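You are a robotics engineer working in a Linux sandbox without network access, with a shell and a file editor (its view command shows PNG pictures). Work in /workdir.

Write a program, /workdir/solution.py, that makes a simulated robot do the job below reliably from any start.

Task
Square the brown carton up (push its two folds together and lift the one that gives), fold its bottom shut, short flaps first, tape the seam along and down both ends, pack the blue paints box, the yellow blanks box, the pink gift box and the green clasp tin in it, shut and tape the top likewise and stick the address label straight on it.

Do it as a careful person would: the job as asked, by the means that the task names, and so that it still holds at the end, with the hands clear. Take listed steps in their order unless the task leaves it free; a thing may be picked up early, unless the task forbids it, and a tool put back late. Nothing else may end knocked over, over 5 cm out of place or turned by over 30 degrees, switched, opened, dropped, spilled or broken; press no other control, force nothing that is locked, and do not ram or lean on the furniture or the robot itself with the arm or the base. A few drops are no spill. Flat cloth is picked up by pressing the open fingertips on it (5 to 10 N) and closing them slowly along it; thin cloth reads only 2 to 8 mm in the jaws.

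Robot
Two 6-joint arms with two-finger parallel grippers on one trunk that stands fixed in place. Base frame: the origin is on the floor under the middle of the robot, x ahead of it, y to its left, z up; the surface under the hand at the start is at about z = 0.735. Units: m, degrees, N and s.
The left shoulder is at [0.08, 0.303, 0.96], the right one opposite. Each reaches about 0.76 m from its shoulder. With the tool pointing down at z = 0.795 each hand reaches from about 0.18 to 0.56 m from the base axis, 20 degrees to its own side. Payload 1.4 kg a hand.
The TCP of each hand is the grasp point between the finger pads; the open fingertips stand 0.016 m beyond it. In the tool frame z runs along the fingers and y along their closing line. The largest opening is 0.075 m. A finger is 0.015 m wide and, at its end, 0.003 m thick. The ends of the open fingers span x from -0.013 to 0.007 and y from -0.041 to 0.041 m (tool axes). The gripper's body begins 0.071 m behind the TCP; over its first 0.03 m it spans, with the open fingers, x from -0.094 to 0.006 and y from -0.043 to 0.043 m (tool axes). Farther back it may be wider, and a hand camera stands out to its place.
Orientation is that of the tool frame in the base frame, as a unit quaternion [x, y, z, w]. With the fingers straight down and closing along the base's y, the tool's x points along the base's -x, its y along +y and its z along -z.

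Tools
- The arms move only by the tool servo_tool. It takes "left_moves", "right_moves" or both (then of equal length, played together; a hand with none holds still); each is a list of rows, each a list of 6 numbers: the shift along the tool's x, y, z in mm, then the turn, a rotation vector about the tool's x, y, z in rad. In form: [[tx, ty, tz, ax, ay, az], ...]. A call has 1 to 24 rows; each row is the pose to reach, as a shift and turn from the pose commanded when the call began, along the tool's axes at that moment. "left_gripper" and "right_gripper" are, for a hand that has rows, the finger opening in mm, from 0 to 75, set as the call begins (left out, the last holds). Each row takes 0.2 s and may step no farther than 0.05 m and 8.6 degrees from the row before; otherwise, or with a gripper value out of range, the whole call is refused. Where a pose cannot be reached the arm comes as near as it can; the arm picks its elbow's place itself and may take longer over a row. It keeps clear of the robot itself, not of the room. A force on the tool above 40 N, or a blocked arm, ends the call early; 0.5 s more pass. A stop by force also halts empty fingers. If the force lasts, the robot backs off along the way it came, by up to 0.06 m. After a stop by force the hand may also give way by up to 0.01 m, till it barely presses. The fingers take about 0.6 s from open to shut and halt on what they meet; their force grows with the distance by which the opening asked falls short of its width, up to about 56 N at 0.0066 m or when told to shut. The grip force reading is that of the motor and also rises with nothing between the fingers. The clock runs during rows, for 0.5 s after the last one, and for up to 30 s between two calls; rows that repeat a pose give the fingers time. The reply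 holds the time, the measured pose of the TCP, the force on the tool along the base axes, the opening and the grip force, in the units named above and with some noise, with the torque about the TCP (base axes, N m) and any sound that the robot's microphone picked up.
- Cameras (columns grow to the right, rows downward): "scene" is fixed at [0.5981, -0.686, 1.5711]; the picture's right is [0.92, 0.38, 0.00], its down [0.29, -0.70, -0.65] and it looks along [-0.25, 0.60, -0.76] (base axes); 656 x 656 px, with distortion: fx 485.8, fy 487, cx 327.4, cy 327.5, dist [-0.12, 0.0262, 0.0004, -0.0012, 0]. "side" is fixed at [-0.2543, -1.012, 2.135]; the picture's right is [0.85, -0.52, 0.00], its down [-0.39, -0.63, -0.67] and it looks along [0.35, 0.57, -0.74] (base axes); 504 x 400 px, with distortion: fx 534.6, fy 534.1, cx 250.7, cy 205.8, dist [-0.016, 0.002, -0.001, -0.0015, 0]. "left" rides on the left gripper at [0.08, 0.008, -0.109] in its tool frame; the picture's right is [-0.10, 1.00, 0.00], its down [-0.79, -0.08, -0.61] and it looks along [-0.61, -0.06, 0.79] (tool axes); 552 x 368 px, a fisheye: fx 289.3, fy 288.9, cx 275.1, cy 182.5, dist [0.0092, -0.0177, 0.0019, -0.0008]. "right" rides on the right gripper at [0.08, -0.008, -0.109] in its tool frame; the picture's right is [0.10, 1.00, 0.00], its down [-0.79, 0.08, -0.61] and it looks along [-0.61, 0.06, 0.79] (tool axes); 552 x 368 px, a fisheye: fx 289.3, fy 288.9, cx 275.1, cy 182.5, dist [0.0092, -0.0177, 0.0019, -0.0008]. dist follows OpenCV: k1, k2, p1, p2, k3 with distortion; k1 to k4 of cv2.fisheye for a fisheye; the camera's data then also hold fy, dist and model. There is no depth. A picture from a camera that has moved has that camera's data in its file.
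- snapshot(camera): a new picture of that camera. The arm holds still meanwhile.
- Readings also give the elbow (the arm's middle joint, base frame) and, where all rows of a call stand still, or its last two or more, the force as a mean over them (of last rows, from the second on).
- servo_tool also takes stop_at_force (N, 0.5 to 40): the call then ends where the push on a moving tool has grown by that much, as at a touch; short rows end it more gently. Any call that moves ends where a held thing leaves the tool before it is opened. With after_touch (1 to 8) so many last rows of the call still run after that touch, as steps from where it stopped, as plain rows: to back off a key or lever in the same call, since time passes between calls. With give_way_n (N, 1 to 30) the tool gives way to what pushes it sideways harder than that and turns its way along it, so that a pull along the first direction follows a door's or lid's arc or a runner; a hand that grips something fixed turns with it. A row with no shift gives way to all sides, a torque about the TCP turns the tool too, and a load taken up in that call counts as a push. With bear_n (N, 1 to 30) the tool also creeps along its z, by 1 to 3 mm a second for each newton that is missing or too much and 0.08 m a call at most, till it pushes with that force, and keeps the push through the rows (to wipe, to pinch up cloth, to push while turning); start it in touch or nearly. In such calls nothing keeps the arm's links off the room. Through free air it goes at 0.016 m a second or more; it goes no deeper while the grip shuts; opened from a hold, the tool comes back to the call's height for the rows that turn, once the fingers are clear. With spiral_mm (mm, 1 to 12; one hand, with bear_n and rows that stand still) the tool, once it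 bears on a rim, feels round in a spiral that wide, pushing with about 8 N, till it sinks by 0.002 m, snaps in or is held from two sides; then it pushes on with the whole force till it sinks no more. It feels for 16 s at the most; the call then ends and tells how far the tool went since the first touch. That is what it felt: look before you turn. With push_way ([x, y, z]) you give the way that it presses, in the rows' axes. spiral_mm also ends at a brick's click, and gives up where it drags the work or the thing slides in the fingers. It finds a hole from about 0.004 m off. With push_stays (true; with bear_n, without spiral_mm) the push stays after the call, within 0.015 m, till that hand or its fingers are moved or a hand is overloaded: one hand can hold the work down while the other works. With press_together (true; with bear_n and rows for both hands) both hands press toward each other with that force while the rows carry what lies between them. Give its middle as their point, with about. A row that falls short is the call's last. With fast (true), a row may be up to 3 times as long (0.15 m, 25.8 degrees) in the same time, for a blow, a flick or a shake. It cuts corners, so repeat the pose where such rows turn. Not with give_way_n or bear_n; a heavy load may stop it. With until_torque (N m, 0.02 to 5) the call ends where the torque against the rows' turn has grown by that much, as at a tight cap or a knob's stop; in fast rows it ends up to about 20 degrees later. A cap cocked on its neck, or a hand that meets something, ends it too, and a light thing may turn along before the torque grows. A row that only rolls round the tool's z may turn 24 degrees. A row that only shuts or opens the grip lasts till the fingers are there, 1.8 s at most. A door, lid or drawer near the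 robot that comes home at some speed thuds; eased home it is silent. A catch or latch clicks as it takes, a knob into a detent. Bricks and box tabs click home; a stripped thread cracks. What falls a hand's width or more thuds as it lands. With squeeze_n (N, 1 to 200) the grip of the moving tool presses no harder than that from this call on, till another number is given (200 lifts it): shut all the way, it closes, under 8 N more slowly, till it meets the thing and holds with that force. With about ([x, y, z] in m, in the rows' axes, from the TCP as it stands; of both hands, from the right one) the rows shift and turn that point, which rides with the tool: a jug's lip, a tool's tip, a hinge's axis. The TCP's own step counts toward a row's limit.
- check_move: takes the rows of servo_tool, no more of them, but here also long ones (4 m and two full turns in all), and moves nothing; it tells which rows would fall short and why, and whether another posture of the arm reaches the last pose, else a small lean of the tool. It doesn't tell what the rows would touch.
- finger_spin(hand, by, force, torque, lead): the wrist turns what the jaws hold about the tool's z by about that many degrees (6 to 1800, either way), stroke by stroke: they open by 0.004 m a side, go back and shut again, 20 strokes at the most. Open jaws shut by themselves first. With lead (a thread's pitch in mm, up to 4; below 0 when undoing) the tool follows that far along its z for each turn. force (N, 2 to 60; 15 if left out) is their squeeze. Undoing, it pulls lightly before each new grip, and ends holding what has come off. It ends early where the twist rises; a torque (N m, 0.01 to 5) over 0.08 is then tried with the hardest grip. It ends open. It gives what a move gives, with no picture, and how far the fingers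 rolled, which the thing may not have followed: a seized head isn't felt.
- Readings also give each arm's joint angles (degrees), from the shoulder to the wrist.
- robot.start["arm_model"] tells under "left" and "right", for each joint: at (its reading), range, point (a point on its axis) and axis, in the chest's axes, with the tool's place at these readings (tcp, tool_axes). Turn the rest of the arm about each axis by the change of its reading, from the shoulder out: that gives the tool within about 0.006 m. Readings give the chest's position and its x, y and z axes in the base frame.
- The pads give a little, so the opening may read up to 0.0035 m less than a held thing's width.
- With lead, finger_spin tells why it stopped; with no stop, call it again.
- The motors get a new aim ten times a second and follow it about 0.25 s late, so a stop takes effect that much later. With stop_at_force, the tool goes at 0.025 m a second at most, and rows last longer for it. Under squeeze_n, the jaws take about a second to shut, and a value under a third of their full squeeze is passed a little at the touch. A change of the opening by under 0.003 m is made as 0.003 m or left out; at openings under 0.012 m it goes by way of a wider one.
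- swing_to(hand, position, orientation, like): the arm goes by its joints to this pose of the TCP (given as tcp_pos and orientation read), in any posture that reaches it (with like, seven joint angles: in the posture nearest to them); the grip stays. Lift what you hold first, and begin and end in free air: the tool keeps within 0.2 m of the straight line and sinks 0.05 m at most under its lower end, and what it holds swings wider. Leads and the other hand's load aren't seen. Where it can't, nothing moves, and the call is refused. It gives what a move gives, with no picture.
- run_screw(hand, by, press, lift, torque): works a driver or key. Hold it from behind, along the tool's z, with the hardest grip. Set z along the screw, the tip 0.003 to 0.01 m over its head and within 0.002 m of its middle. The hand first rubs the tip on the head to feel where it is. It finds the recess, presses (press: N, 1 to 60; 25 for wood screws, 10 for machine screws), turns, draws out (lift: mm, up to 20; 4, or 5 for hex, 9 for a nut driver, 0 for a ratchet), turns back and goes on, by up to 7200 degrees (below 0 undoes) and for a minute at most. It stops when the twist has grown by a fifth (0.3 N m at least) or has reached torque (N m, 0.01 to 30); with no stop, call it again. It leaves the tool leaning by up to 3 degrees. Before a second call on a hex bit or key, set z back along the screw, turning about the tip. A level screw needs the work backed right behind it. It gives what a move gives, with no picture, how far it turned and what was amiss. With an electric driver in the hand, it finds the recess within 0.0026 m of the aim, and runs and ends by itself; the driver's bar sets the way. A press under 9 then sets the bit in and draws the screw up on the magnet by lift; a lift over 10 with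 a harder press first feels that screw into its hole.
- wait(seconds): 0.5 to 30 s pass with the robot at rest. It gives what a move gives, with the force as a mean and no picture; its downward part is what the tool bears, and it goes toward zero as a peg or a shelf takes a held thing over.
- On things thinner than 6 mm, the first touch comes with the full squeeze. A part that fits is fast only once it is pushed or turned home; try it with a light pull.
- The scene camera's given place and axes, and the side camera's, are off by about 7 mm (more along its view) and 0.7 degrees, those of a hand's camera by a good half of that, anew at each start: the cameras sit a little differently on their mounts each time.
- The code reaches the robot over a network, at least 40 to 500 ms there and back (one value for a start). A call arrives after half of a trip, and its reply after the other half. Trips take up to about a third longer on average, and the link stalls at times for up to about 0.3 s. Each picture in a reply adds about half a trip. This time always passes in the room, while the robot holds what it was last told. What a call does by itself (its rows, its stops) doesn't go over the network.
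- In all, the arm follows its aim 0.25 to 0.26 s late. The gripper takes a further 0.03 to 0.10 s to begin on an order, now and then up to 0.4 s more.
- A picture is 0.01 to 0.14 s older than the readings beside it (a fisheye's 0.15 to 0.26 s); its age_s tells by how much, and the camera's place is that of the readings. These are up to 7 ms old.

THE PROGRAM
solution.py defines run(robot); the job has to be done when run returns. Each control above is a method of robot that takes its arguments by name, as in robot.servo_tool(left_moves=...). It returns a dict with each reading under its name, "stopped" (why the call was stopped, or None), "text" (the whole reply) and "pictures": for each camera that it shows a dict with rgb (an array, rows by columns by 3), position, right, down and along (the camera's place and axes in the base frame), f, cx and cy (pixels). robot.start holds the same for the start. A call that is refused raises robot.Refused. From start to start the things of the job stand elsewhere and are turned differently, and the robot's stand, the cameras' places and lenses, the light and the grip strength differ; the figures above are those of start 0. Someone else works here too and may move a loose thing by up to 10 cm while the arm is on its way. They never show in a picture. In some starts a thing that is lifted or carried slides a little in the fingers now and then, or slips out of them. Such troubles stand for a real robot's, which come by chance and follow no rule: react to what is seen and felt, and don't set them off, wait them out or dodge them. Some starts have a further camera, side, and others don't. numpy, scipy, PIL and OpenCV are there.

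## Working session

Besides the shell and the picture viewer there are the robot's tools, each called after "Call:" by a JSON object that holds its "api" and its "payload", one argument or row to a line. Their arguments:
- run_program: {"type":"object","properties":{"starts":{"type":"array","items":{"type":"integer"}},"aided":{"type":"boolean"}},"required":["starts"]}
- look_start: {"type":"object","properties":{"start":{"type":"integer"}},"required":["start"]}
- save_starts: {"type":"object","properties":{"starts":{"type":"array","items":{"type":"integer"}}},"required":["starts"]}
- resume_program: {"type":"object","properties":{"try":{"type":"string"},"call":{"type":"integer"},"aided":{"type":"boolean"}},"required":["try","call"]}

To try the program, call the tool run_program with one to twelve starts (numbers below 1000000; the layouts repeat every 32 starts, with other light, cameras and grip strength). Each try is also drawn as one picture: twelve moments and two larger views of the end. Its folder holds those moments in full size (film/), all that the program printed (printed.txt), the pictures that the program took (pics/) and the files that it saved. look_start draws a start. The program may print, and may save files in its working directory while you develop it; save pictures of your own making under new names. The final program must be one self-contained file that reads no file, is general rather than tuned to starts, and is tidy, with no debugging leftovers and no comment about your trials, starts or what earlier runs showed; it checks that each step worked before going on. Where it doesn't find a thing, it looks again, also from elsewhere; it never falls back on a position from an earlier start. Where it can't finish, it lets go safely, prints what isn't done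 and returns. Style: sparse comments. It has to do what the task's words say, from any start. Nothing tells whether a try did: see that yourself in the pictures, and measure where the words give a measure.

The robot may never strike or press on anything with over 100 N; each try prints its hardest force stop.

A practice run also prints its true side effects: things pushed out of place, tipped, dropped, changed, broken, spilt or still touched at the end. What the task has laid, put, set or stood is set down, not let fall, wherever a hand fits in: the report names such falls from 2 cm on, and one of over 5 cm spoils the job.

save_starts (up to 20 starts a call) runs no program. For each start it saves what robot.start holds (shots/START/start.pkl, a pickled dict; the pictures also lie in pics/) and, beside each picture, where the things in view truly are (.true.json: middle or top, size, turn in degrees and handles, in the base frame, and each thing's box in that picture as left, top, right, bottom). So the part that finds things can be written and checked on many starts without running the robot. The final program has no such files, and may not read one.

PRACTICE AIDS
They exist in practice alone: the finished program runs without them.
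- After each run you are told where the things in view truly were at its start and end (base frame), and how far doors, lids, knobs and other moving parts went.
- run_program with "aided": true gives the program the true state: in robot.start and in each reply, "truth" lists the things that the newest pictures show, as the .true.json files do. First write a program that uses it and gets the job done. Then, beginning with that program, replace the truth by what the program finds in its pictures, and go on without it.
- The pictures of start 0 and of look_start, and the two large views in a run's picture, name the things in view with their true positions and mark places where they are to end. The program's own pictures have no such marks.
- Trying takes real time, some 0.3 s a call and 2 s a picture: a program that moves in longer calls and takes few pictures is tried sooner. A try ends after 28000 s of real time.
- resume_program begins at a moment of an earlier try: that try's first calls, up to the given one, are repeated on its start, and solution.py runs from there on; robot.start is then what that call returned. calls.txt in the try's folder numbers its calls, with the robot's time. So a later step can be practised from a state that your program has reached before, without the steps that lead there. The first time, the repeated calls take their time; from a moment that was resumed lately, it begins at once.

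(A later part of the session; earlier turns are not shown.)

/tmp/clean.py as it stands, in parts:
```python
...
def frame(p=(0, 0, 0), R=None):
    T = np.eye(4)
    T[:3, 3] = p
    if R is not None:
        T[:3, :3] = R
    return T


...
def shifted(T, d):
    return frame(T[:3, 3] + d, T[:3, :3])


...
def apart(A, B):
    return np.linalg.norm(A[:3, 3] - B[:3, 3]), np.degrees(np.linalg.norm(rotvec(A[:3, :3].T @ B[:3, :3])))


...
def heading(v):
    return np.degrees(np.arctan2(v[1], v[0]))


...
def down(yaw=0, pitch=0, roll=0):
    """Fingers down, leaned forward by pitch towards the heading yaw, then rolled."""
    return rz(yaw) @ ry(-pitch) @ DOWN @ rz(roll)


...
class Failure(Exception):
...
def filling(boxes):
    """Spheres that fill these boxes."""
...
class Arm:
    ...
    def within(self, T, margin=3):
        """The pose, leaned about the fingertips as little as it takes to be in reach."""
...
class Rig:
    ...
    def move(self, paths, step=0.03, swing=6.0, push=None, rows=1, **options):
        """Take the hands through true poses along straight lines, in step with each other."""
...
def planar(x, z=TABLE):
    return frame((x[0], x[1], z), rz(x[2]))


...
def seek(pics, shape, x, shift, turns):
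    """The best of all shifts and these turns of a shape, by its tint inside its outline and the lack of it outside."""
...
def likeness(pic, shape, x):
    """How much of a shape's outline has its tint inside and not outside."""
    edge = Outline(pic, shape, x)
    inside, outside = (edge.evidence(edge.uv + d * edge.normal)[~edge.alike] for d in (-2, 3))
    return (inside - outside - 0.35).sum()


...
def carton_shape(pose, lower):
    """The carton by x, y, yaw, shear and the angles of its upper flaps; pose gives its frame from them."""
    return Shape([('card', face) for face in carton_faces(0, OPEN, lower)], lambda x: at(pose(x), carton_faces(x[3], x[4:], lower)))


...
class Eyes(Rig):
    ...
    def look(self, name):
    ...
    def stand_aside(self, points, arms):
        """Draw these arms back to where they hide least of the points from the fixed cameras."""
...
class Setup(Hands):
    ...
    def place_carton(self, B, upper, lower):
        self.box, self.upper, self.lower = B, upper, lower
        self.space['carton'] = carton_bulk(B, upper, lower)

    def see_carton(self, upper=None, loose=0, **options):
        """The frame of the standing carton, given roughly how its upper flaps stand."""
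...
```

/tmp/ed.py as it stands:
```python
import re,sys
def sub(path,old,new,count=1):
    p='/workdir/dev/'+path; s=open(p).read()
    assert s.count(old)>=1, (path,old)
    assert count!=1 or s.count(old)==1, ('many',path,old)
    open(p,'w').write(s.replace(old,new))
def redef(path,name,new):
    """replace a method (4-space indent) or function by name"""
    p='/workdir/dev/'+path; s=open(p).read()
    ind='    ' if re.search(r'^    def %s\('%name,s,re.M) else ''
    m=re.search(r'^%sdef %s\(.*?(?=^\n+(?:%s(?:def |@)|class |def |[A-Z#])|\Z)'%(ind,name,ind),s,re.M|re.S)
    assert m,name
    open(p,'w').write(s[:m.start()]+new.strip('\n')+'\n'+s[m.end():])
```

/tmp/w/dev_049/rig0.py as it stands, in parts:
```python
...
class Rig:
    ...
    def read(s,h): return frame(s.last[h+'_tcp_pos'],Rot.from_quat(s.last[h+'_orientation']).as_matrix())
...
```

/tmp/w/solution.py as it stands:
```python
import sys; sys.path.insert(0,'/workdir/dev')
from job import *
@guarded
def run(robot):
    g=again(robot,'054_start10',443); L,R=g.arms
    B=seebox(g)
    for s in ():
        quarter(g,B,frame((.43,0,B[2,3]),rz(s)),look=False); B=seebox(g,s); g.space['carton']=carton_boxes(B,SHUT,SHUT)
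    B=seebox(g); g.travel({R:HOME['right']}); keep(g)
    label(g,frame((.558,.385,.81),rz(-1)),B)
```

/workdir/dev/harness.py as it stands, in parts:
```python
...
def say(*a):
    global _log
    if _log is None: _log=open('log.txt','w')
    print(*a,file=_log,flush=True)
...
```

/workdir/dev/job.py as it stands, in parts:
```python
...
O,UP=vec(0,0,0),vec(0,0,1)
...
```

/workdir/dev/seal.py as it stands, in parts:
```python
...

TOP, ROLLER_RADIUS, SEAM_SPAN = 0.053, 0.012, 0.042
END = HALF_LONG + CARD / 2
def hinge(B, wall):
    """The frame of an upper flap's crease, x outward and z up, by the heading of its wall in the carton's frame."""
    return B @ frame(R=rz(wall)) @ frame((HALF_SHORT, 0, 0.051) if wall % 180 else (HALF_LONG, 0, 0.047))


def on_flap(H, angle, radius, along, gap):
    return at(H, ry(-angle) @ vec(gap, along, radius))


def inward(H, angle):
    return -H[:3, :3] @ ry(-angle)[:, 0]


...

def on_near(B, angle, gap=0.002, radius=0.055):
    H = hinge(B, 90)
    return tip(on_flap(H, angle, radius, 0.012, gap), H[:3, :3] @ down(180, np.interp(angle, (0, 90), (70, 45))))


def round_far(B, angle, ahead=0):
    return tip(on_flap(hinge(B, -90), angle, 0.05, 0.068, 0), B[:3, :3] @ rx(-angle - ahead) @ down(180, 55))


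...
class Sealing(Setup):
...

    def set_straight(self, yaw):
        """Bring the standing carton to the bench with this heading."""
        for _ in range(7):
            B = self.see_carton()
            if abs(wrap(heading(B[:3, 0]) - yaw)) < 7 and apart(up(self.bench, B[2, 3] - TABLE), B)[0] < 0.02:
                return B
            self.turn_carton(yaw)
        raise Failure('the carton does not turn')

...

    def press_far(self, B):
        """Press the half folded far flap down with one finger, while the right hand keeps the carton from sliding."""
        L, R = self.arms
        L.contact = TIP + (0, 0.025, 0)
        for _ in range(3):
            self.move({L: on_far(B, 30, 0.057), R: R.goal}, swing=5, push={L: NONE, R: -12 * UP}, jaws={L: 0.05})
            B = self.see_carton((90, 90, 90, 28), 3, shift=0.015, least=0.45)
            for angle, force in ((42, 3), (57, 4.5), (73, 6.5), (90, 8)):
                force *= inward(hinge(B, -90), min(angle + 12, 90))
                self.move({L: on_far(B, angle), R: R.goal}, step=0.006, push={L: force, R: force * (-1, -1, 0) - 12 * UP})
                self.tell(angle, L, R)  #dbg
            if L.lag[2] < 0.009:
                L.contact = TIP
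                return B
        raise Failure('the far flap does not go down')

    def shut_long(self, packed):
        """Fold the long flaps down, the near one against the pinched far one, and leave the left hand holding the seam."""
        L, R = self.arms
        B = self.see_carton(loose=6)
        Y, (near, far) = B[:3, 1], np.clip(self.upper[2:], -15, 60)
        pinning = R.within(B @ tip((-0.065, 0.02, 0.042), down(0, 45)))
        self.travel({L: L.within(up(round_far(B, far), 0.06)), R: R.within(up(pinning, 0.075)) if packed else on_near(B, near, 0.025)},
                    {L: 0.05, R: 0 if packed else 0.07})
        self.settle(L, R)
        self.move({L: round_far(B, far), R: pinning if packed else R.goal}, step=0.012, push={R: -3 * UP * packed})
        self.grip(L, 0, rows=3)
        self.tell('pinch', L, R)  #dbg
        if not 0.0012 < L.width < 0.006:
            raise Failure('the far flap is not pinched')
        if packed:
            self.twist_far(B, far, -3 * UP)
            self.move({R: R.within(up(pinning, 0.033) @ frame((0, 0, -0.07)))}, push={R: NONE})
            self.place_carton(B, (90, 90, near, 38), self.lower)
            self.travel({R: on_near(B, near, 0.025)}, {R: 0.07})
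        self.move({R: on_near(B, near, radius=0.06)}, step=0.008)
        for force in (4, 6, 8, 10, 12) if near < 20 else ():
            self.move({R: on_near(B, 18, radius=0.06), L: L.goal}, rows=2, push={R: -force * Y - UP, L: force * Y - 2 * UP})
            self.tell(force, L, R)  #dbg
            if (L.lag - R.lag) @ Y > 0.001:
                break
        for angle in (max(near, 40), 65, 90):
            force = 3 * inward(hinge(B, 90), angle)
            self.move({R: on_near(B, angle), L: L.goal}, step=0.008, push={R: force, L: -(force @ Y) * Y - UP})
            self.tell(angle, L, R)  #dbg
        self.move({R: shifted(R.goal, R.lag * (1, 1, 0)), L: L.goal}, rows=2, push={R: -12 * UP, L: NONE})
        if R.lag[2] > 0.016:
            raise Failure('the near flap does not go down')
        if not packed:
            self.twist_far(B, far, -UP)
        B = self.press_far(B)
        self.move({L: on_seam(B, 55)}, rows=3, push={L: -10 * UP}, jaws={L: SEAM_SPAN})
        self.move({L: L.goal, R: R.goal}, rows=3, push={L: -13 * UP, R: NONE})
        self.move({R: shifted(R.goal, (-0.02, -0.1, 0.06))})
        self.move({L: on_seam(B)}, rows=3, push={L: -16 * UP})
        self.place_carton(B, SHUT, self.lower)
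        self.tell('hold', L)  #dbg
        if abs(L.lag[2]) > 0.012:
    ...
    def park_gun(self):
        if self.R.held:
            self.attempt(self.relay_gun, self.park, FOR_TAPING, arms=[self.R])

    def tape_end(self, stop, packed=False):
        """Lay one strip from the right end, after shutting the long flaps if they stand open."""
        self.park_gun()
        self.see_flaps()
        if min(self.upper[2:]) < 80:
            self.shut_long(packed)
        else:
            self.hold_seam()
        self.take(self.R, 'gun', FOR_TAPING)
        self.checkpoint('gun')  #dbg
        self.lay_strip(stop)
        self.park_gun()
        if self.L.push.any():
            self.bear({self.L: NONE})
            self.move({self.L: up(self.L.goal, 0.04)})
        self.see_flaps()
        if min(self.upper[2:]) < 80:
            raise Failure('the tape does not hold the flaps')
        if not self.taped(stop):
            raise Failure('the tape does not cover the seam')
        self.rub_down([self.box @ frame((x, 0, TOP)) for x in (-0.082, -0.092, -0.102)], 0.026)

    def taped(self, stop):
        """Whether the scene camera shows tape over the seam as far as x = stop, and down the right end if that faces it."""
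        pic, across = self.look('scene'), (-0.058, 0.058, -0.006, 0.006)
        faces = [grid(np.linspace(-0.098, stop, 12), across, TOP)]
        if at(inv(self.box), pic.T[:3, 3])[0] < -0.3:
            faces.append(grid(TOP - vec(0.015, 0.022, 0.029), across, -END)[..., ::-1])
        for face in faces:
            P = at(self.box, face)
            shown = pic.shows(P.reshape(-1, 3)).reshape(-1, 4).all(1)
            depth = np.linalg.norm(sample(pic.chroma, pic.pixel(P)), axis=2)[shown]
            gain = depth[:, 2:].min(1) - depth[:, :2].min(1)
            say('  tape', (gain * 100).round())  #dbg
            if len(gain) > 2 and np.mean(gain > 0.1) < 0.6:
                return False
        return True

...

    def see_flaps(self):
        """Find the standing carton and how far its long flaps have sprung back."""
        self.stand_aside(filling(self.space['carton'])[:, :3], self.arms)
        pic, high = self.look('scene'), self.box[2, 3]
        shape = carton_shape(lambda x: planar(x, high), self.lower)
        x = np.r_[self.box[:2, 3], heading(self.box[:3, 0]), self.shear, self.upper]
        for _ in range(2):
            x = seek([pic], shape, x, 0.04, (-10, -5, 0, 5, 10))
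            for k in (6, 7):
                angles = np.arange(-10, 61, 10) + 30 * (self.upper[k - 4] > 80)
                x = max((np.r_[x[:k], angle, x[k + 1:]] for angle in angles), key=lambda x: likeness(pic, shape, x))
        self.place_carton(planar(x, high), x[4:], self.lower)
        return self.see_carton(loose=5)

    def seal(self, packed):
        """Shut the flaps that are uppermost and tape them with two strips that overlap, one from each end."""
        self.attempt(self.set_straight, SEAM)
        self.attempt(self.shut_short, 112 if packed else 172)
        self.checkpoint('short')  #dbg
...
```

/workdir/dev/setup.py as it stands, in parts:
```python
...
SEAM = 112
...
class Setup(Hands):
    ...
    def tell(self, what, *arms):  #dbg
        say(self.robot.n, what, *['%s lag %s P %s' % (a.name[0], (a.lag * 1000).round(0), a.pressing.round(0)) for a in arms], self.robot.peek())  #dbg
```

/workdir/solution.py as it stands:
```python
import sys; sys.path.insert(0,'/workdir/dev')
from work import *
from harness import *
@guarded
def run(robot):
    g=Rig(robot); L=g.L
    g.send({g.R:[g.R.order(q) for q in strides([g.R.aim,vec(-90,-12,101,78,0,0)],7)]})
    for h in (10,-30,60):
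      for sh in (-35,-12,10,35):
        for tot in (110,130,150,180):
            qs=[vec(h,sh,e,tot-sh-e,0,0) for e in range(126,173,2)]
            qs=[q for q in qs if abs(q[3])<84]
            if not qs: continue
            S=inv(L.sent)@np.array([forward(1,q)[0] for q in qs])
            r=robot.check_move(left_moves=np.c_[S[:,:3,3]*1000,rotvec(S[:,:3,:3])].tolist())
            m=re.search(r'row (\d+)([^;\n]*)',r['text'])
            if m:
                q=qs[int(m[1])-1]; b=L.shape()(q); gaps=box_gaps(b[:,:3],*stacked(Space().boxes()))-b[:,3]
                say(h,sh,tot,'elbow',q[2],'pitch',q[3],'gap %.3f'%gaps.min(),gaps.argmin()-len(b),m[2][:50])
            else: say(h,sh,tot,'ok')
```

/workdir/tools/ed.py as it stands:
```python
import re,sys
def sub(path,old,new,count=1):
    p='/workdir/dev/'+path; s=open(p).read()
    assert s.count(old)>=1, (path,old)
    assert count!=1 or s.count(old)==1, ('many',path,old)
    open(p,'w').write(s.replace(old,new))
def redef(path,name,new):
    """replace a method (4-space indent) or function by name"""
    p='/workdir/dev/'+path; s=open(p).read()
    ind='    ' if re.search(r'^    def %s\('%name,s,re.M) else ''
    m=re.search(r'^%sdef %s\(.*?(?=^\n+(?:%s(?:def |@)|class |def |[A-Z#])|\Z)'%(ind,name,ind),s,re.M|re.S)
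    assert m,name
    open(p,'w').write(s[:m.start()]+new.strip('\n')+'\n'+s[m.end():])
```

```bash
cd /workdir; sed -i 's/g=Rig(robot)/g=Rig(Spy(robot))/' solution.py; cat > /tmp/e.py <<'EOF'
exec(open('/workdir/tools/ed.py').read())
s=open('/workdir/dev/seal.py').read()
a=s.index("        self.move({R: on_near(B, near, radius=0.06)}, step=0.008)")
b=s.index("        if not packed:\n            self.twist_far")
s=s[:a]+"        self.fold_near(B, near)\n"+s[b:]
open('/workdir/dev/seal.py','w').write(s)
sub('seal.py','''    def press_far(self, B):''','''    def fold_near(self, B, angle):
        """Push the near flap over, square to its face and as hard as it takes, against the left hand's pinch; then hold it down."""
        L, R = self.arms
        H, Y, force, radius = hinge(B, 90), B[:3, 1], 4 if angle < 20 else 2, NEAR_RADIUS
        self.move({R: on_near(B, angle)}, step=0.008)
        for _ in range(14):
            aim = min(angle + 18, 90)
            push = force * inward(H, (angle + aim) / 2) + np.clip(300 * (NEAR_RADIUS - radius), -3, 3) * inward(H, angle - 90)
            self.move({R: on_near(B, aim), L: L.goal}, step=0.008, push={R: push, L: -(push @ Y) * Y - 1.5 * UP})
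            x, _, z = at(inv(H), R.touch - L.lag * (1, 1, 0))
            angle, radius = np.degrees(np.arctan2(-x, z)), np.hypot(x, z)
            self.tell((round(force, 1), round(angle), round(radius * 1000)), L, R)  #dbg
            force = np.clip(force + np.clip((aim - angle - 5) / 6, -2, 2), 2, 11)
            if radius < 0.025 or angle > 76 and radius < 0.064:
                break
        if radius > 0.025 and angle > 76:
            self.move({R: shifted(R.goal, R.lag * (1, 1, 0)), L: L.goal}, rows=2, push={R: -12 * UP, L: NONE})
        if R.push[2] > -12 or abs(at(inv(B), R.touch)[2] - TOP) > 0.016:
            raise Failure('the near flap does not go down')

    def press_far(self, B):''')
sub('seal.py','def on_near(B, angle, gap=0.002, radius=0.055):','def on_near(B, angle, gap=0.002):')
sub('seal.py','on_flap(H, angle, radius, 0.012, gap)','on_flap(H, angle, NEAR_RADIUS, 0.012, gap)')
sub('seal.py','TOP, ROLLER_RADIUS, SEAM_SPAN = 0.053, 0.012, 0.042','TOP, ROLLER_RADIUS, SEAM_SPAN, NEAR_RADIUS = 0.053, 0.012, 0.042, 0.056')
sub('seal.py',"        Y, (near, far) = B[:3, 1], np.clip(self.upper[2:], -15, 60)","        near, far = np.clip(self.upper[2:], -15, 60)")
sub('seal.py',"L.within(up(round_far(B, far), 0.06))","L.within(round_far(B, far) @ frame((0, 0, -0.065)))")
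sub('seal.py','''        self.park_gun()
        self.see_flaps()
        if min(self.upper[2:]) < 80:
            self.shut_long''','''        self.park_gun()
        self.see_flaps()
        self.set_straight(SEAM, 1.6)
        if min(self.upper[2:]) < 80:
            self.shut_long''')
sub('seal.py','''    def set_straight(self, yaw):
        """Bring the standing carton to the bench with this heading."""''','''    def set_straight(self, yaw, slack=1.0):
        """Bring the standing carton to the bench with this heading."""''')
sub('seal.py',"< 7 and apart(up(self.bench, B[2, 3] - TABLE), B)[0] < 0.02:","< 7 * slack and apart(up(self.bench, B[2, 3] - TABLE), B)[0] < 0.02 * slack:")
sub('seal.py',"np.mean(gain > 0.1)","np.mean(gain > 0.05)")
redef('seal.py','see_flaps','''
    def see_flaps(self):
        """Find the standing carton and how far its long flaps have sprung back."""
        self.stand_aside(filling(self.space['carton'])[:, :3], self.arms)
        pic, high, fits = self.look('scene'), self.box[2, 3], []
        shape = carton_shape(lambda x: planar(x, high), self.lower)
        for near, far in itertools.product(*[(0, 45, 90)] * 2):
            x = np.r_[self.box[:2, 3], heading(self.box[:3, 0]), self.shear, self.upper[:2], near, far]
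            x = seek([pic], shape, x, 0.06, range(-18, 19, 6))
            for k in (6, 7):
                angles = (90,) if x[k] == 90 else x[k] + np.arange(-20, 21, 8)
                x = max((np.r_[x[:k], angle, x[k + 1:]] for angle in angles), key=lambda x: likeness(pic, shape, x))
            fits.append(Fit([pic], shape, x, (0.03, 0.03, 10, 2, 5, 5, 5, 5), (9, 6, 4, 3, 2.5)))
        x = max(fits, key=lambda fit: fit.support + fit.count / 2000).x
        say('  flaps', *['%d,%d:%.2f/%d' % (*f.x[6:], f.support, f.count) for f in fits])  #dbg
        self.place_carton(planar(x, high), x[4:], self.lower)
        return self.see_carton(loose=5)
''')
EOF
python3 /tmp/e.py
```

```text
(no output)
```

Call:
{"api": "run_program", "payload": {
  "starts": [0],
  "aided": true
}}

```text
start 0: the program ran to its end; ended at 11 s after 50 calls; force stops 0; side effects: none; picture: runs/067_start0/film.png
truly, at the start (base frame, m): brown carton middle [0.474, 0.15, 0.737], turned -104.0 degrees; blue paints box middle [0.33, 0.334, 0.754], turned -118.0 degrees; brown carton inside top [0.43, 0.16, 0.813], turned -104.0 degrees; yellow blanks box middle [0.432, 0.437, 0.752], turned 83.0 degrees; pink gift box middle [0.34, 0.551, 0.749], turned -115.0 degrees; green clasp tin middle [0.354, -0.424, 0.752], turned -178.0 degrees; address label middle [0.608, 0.312, 0.81], turned -91.0 degrees; brown carton back bottom flap middle [0.352, 0.025, 0.746], turned to 0.0 degrees (shut 90.0, open 0.0); brown carton right bottom flap middle [0.348, -0.01, 0.739], turned to -0.0 degrees (shut 90.0, open 0.0); brown carton left bottom flap middle [0.399, 0.204, 0.743], turned to 0.0 degrees (shut 90.0, open 0.0); brown carton back wall middle [0.439, 0.004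, 0.746], turned to 178.0 degrees (shut 90.0, open 0.0); brown carton right wall middle [0.43, -0.03, 0.739], turned to 2.0 degrees (shut 90.0, open 0.0); brown carton front bottom flap middle [0.387, 0.17, 0.737], turned to 0.0 degrees (shut 90.0, open 0.0); brown carton left wall middle [0.482, 0.184, 0.743], turned to 2.0 degrees (shut 90.0, open 0.0); brown carton right top flap middle [0.513, -0.05, 0.739], turned to -0.0 degrees (shut 90.0, open 0.0); brown carton back top flap middle [0.525, -0.017, 0.746], turned to 0.0 degrees (shut 90.0, open 0.0)
truly, at the end (base frame, m): brown carton middle [0.474, 0.15, 0.737], turned -104.0 degrees; blue paints box middle [0.33, 0.334, 0.754], turned -118.0 degrees; brown carton inside top [0.43, 0.16, 0.813], turned -104.0 degrees; yellow blanks box middle [0.432, 0.437, 0.752], turned 83.0 degrees; pink gift box middle [0.34, 0.551, 0.749], turned -115.0 degrees; green clasp tin middle [0.354, -0.424, 0.752], turned -178.0 degrees; address label middle [0.608, 0.312, 0.81], turned -91.0 degrees; brown carton left bottom flap middle [0.399, 0.204, 0.743], turned to 0.0 degrees (shut 90.0, open 0.0); brown carton front bottom flap middle [0.387, 0.17, 0.737], turned to 0.0 degrees (shut 90.0, open 0.0); brown carton left wall middle [0.482, 0.184, 0.743], turned to 2.0 degrees (shut 90.0, open 0.0); label feeder middle [0.634, 0.311, 0.772], turned -91.0 degrees; brown carton left top flap middle [0.564, 0.164, 0.743], turned to 0.0 degrees (shut 90.0, open 0.0); brown carton front top flap middle [0.56, 0.129, 0.737], turned to 0.0 degrees (shut 90.0, open 0.0); brown carton back bottom flap middle [0.352, 0.025, 0.746], turned to 0.0 degrees (shut 90.0, open 0.0); brown carton back wall middle [0.439, 0.004, 0.746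], turned to 178.0 degrees (shut 90.0, open 0.0); brown carton right bottom flap middle [0.348, -0.01, 0.739], turned to -0.0 degrees (shut 90.0, open 0.0)
truly, parts that move: brown carton back bottom flap turns from 90 (shut) to 0 (open) degrees: 0 at the start, 0 to 0 on the way, 0 at the end; brown carton right bottom flap turns from 90 (shut) to 0 (open) degrees: -0 at the start, -0 to -0 on the way, -0 at the end; brown carton left bottom flap turns from 90 (shut) to 0 (open) degrees: 0 at the start, 0 to 0 on the way, 0 at the end; brown carton back wall turns from 90 (shut) to 0 (open) degrees: 178 at the start, 178 to 178 on the way, 178 at the end; brown carton right wall turns from 90 (shut) to 0 (open) degrees: 2 at the start, 2 to 2 on the way, 2 at the end; brown carton front bottom flap turns from 90 (shut) to 0 (open) degrees: 0 at the start, 0 to 0 on the way, 0 at the end; brown carton left wall turns from 90 (shut) to 0 (open) degrees: 2 at the start, 2 to 2 on the way, 2 at the end; brown carton right top flap turns from 90 (shut) to 0 (open) degrees: -0 at the start, -0 to -0 on the way, -0 at the end
```

```bash
cd /workdir; cut -c1-100 runs/067*/log.txt | head -50
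```

```text
10 -35 110 ok
10 -35 130 elbow 170.0 pitch -5.0 gap 0.014 -11 , 24 (row 23: the arm would meet the robot's body
10 -35 150 elbow 142.0 pitch 43.0 gap 0.009 -11 , 10, 11, 12, 13, 14, 15, 16, 17, 18, 19, 20, 21, 
10 -35 180 elbow 132.0 pitch 83.0 gap 0.000 -47 , 2, 3, 4, 5, 6, 7, 8, 9, 10, 11, 12, 13, 14, 15, 
10 -12 110 ok
10 -12 130 elbow 172.0 pitch -30.0 gap 0.029 -2  (row 24: the arm would meet the robot's body
10 -12 150 elbow 162.0 pitch 0.0 gap 0.007 -11 , 20, 21, 22, 23, 24 (row 19: the arm would meet t
10 -12 180 elbow 138.0 pitch 54.0 gap 0.016 -11 , 8, 9, 10, 11, 12, 13, 14, 15, 16, 17, 18, 19, 20
10 10 110 ok
10 10 130 ok
10 10 150 elbow 160.0 pitch -20.0 gap 0.035 -11 , 19, 20, 21, 22, 23, 24 (row 18: the arm would me
10 10 180 elbow 156.0 pitch 14.0 gap -0.029 -11 , 17, 18, 19, 20, 21, 22, 23, 24 (row 16: the arm 
10 35 110 ok
10 35 130 ok
10 35 150 elbow 172.0 pitch -57.0 gap -0.018 -11  (row 24: the arm would meet the robot's body
10 35 180 elbow 142.0 pitch 3.0 gap 0.031 -11 , 10, 11, 12, 13, 14, 15, 16, 17, 18, 19, 20, 21, 
-30 -35 110 ok
-30 -35 130 elbow 170.0 pitch -5.0 gap 0.002 -11 , 24 (row 23: the arm would meet the robot's body
-30 -35 150 elbow 142.0 pitch 43.0 gap 0.007 -11 , 10, 11, 12, 13, 14, 15, 16, 17, 18, 19, 20, 21, 
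-30 -35 180 elbow 132.0 pitch 83.0 gap -0.010 -49 , 2, 3, 4, 5, 6, 7, 8, 9, 10, 11, 12, 13, 14, 15, 
-30 -12 110 ok
-30 -12 130 elbow 168.0 pitch -26.0 gap 0.033 -11 , 23, 24 (row 22: the arm would meet the robot's b
-30 -12 150 elbow 162.0 pitch 0.0 gap -0.004 -11 , 20, 21, 22, 23, 24 (row 19: the arm would meet t
-30 -12 180 elbow 138.0 pitch 54.0 gap 0.015 -11 , 8, 9, 10, 11, 12, 13, 14, 15, 16, 17, 18, 19, 20
-30 10 110 ok
-30 10 130 elbow 172.0 pitch -52.0 gap 0.008 -2  (row 24: the arm would meet the robot's body
-30 10 150 elbow 156.0 pitch -16.0 gap 0.034 -11 , 17, 18, 19, 20, 21, 22, 23, 24 (row 16: the arm 
-30 10 180 elbow 152.0 pitch 18.0 gap -0.022 -11 , 15, 16, 17, 18, 19, 20, 21, 22, 23, 24 (row 14: 
-30 35 110 ok
-30 35 130 ok
-30 35 150 elbow 170.0 pitch -55.0 gap -0.019 -11 , 24 (row 23: the arm would meet the robot's body
-30 35 180 elbow 138.0 pitch 7.0 gap 0.032 -11 , 8, 9, 10, 11, 12, 13, 14, 15, 16, 17, 18, 19, 20
60 -35 110 ok
60 -35 130 elbow 168.0 pitch -3.0 gap -0.031 -11 , 23, 24 (row 22: the arm would meet the robot's b
60 -35 150 elbow 142.0 pitch 43.0 gap 0.007 -11 , 10, 11, 12, 13, 14, 15, 16, 17, 18, 19, 20, 21, 
60 -35 180 elbow 132.0 pitch 83.0 gap -0.010 -47 , 2, 3, 4, 5, 6, 7, 8, 9, 10, 11, 12, 13, 14, 15, 
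60 -12 110 ok
60 -12 130 elbow 160.0 pitch -18.0 gap 0.004 -11 , 19, 20, 21, 22, 23, 24 (row 18: the arm would me
60 -12 150 elbow 158.0 pitch 4.0 gap -0.031 -11 , 18, 19, 20, 21, 22, 23, 24 (row 17: the arm woul
60 -12 180 elbow 138.0 pitch 54.0 gap 0.015 -16 , 8, 9, 10, 11, 12, 13, 14, 15, 16, 17, 18, 19, 20
60 10 110 ok
60 10 130 elbow 164.0 pitch -44.0 gap -0.006 -2 , 21, 22, 23, 24 (row 20: the arm would meet the r
60 10 150 elbow 146.0 pitch -6.0 gap 0.016 -11 , 12, 13, 14, 15, 16, 17, 18, 19, 20, 21, 22, 23, 
60 10 180 elbow 148.0 pitch 22.0 gap -0.040 -11 , 13, 14, 15, 16, 17, 18, 19, 20, 21, 22, 23, 24 (
60 35 110 ok
60 35 130 elbow 172.0 pitch -77.0 gap -0.039 -2  (row 24: the arm would meet the robot's body
60 35 150 elbow 164.0 pitch -49.0 gap -0.032 -11 , 21, 22, 23, 24 (row 20: the arm would meet the r
60 35 180 elbow 130.0 pitch 15.0 gap 0.009 -11 , 4, 5, 6, 7, 8, 9, 10, 11, 12, 13, 14, 15, 16, 17
real time 14
```

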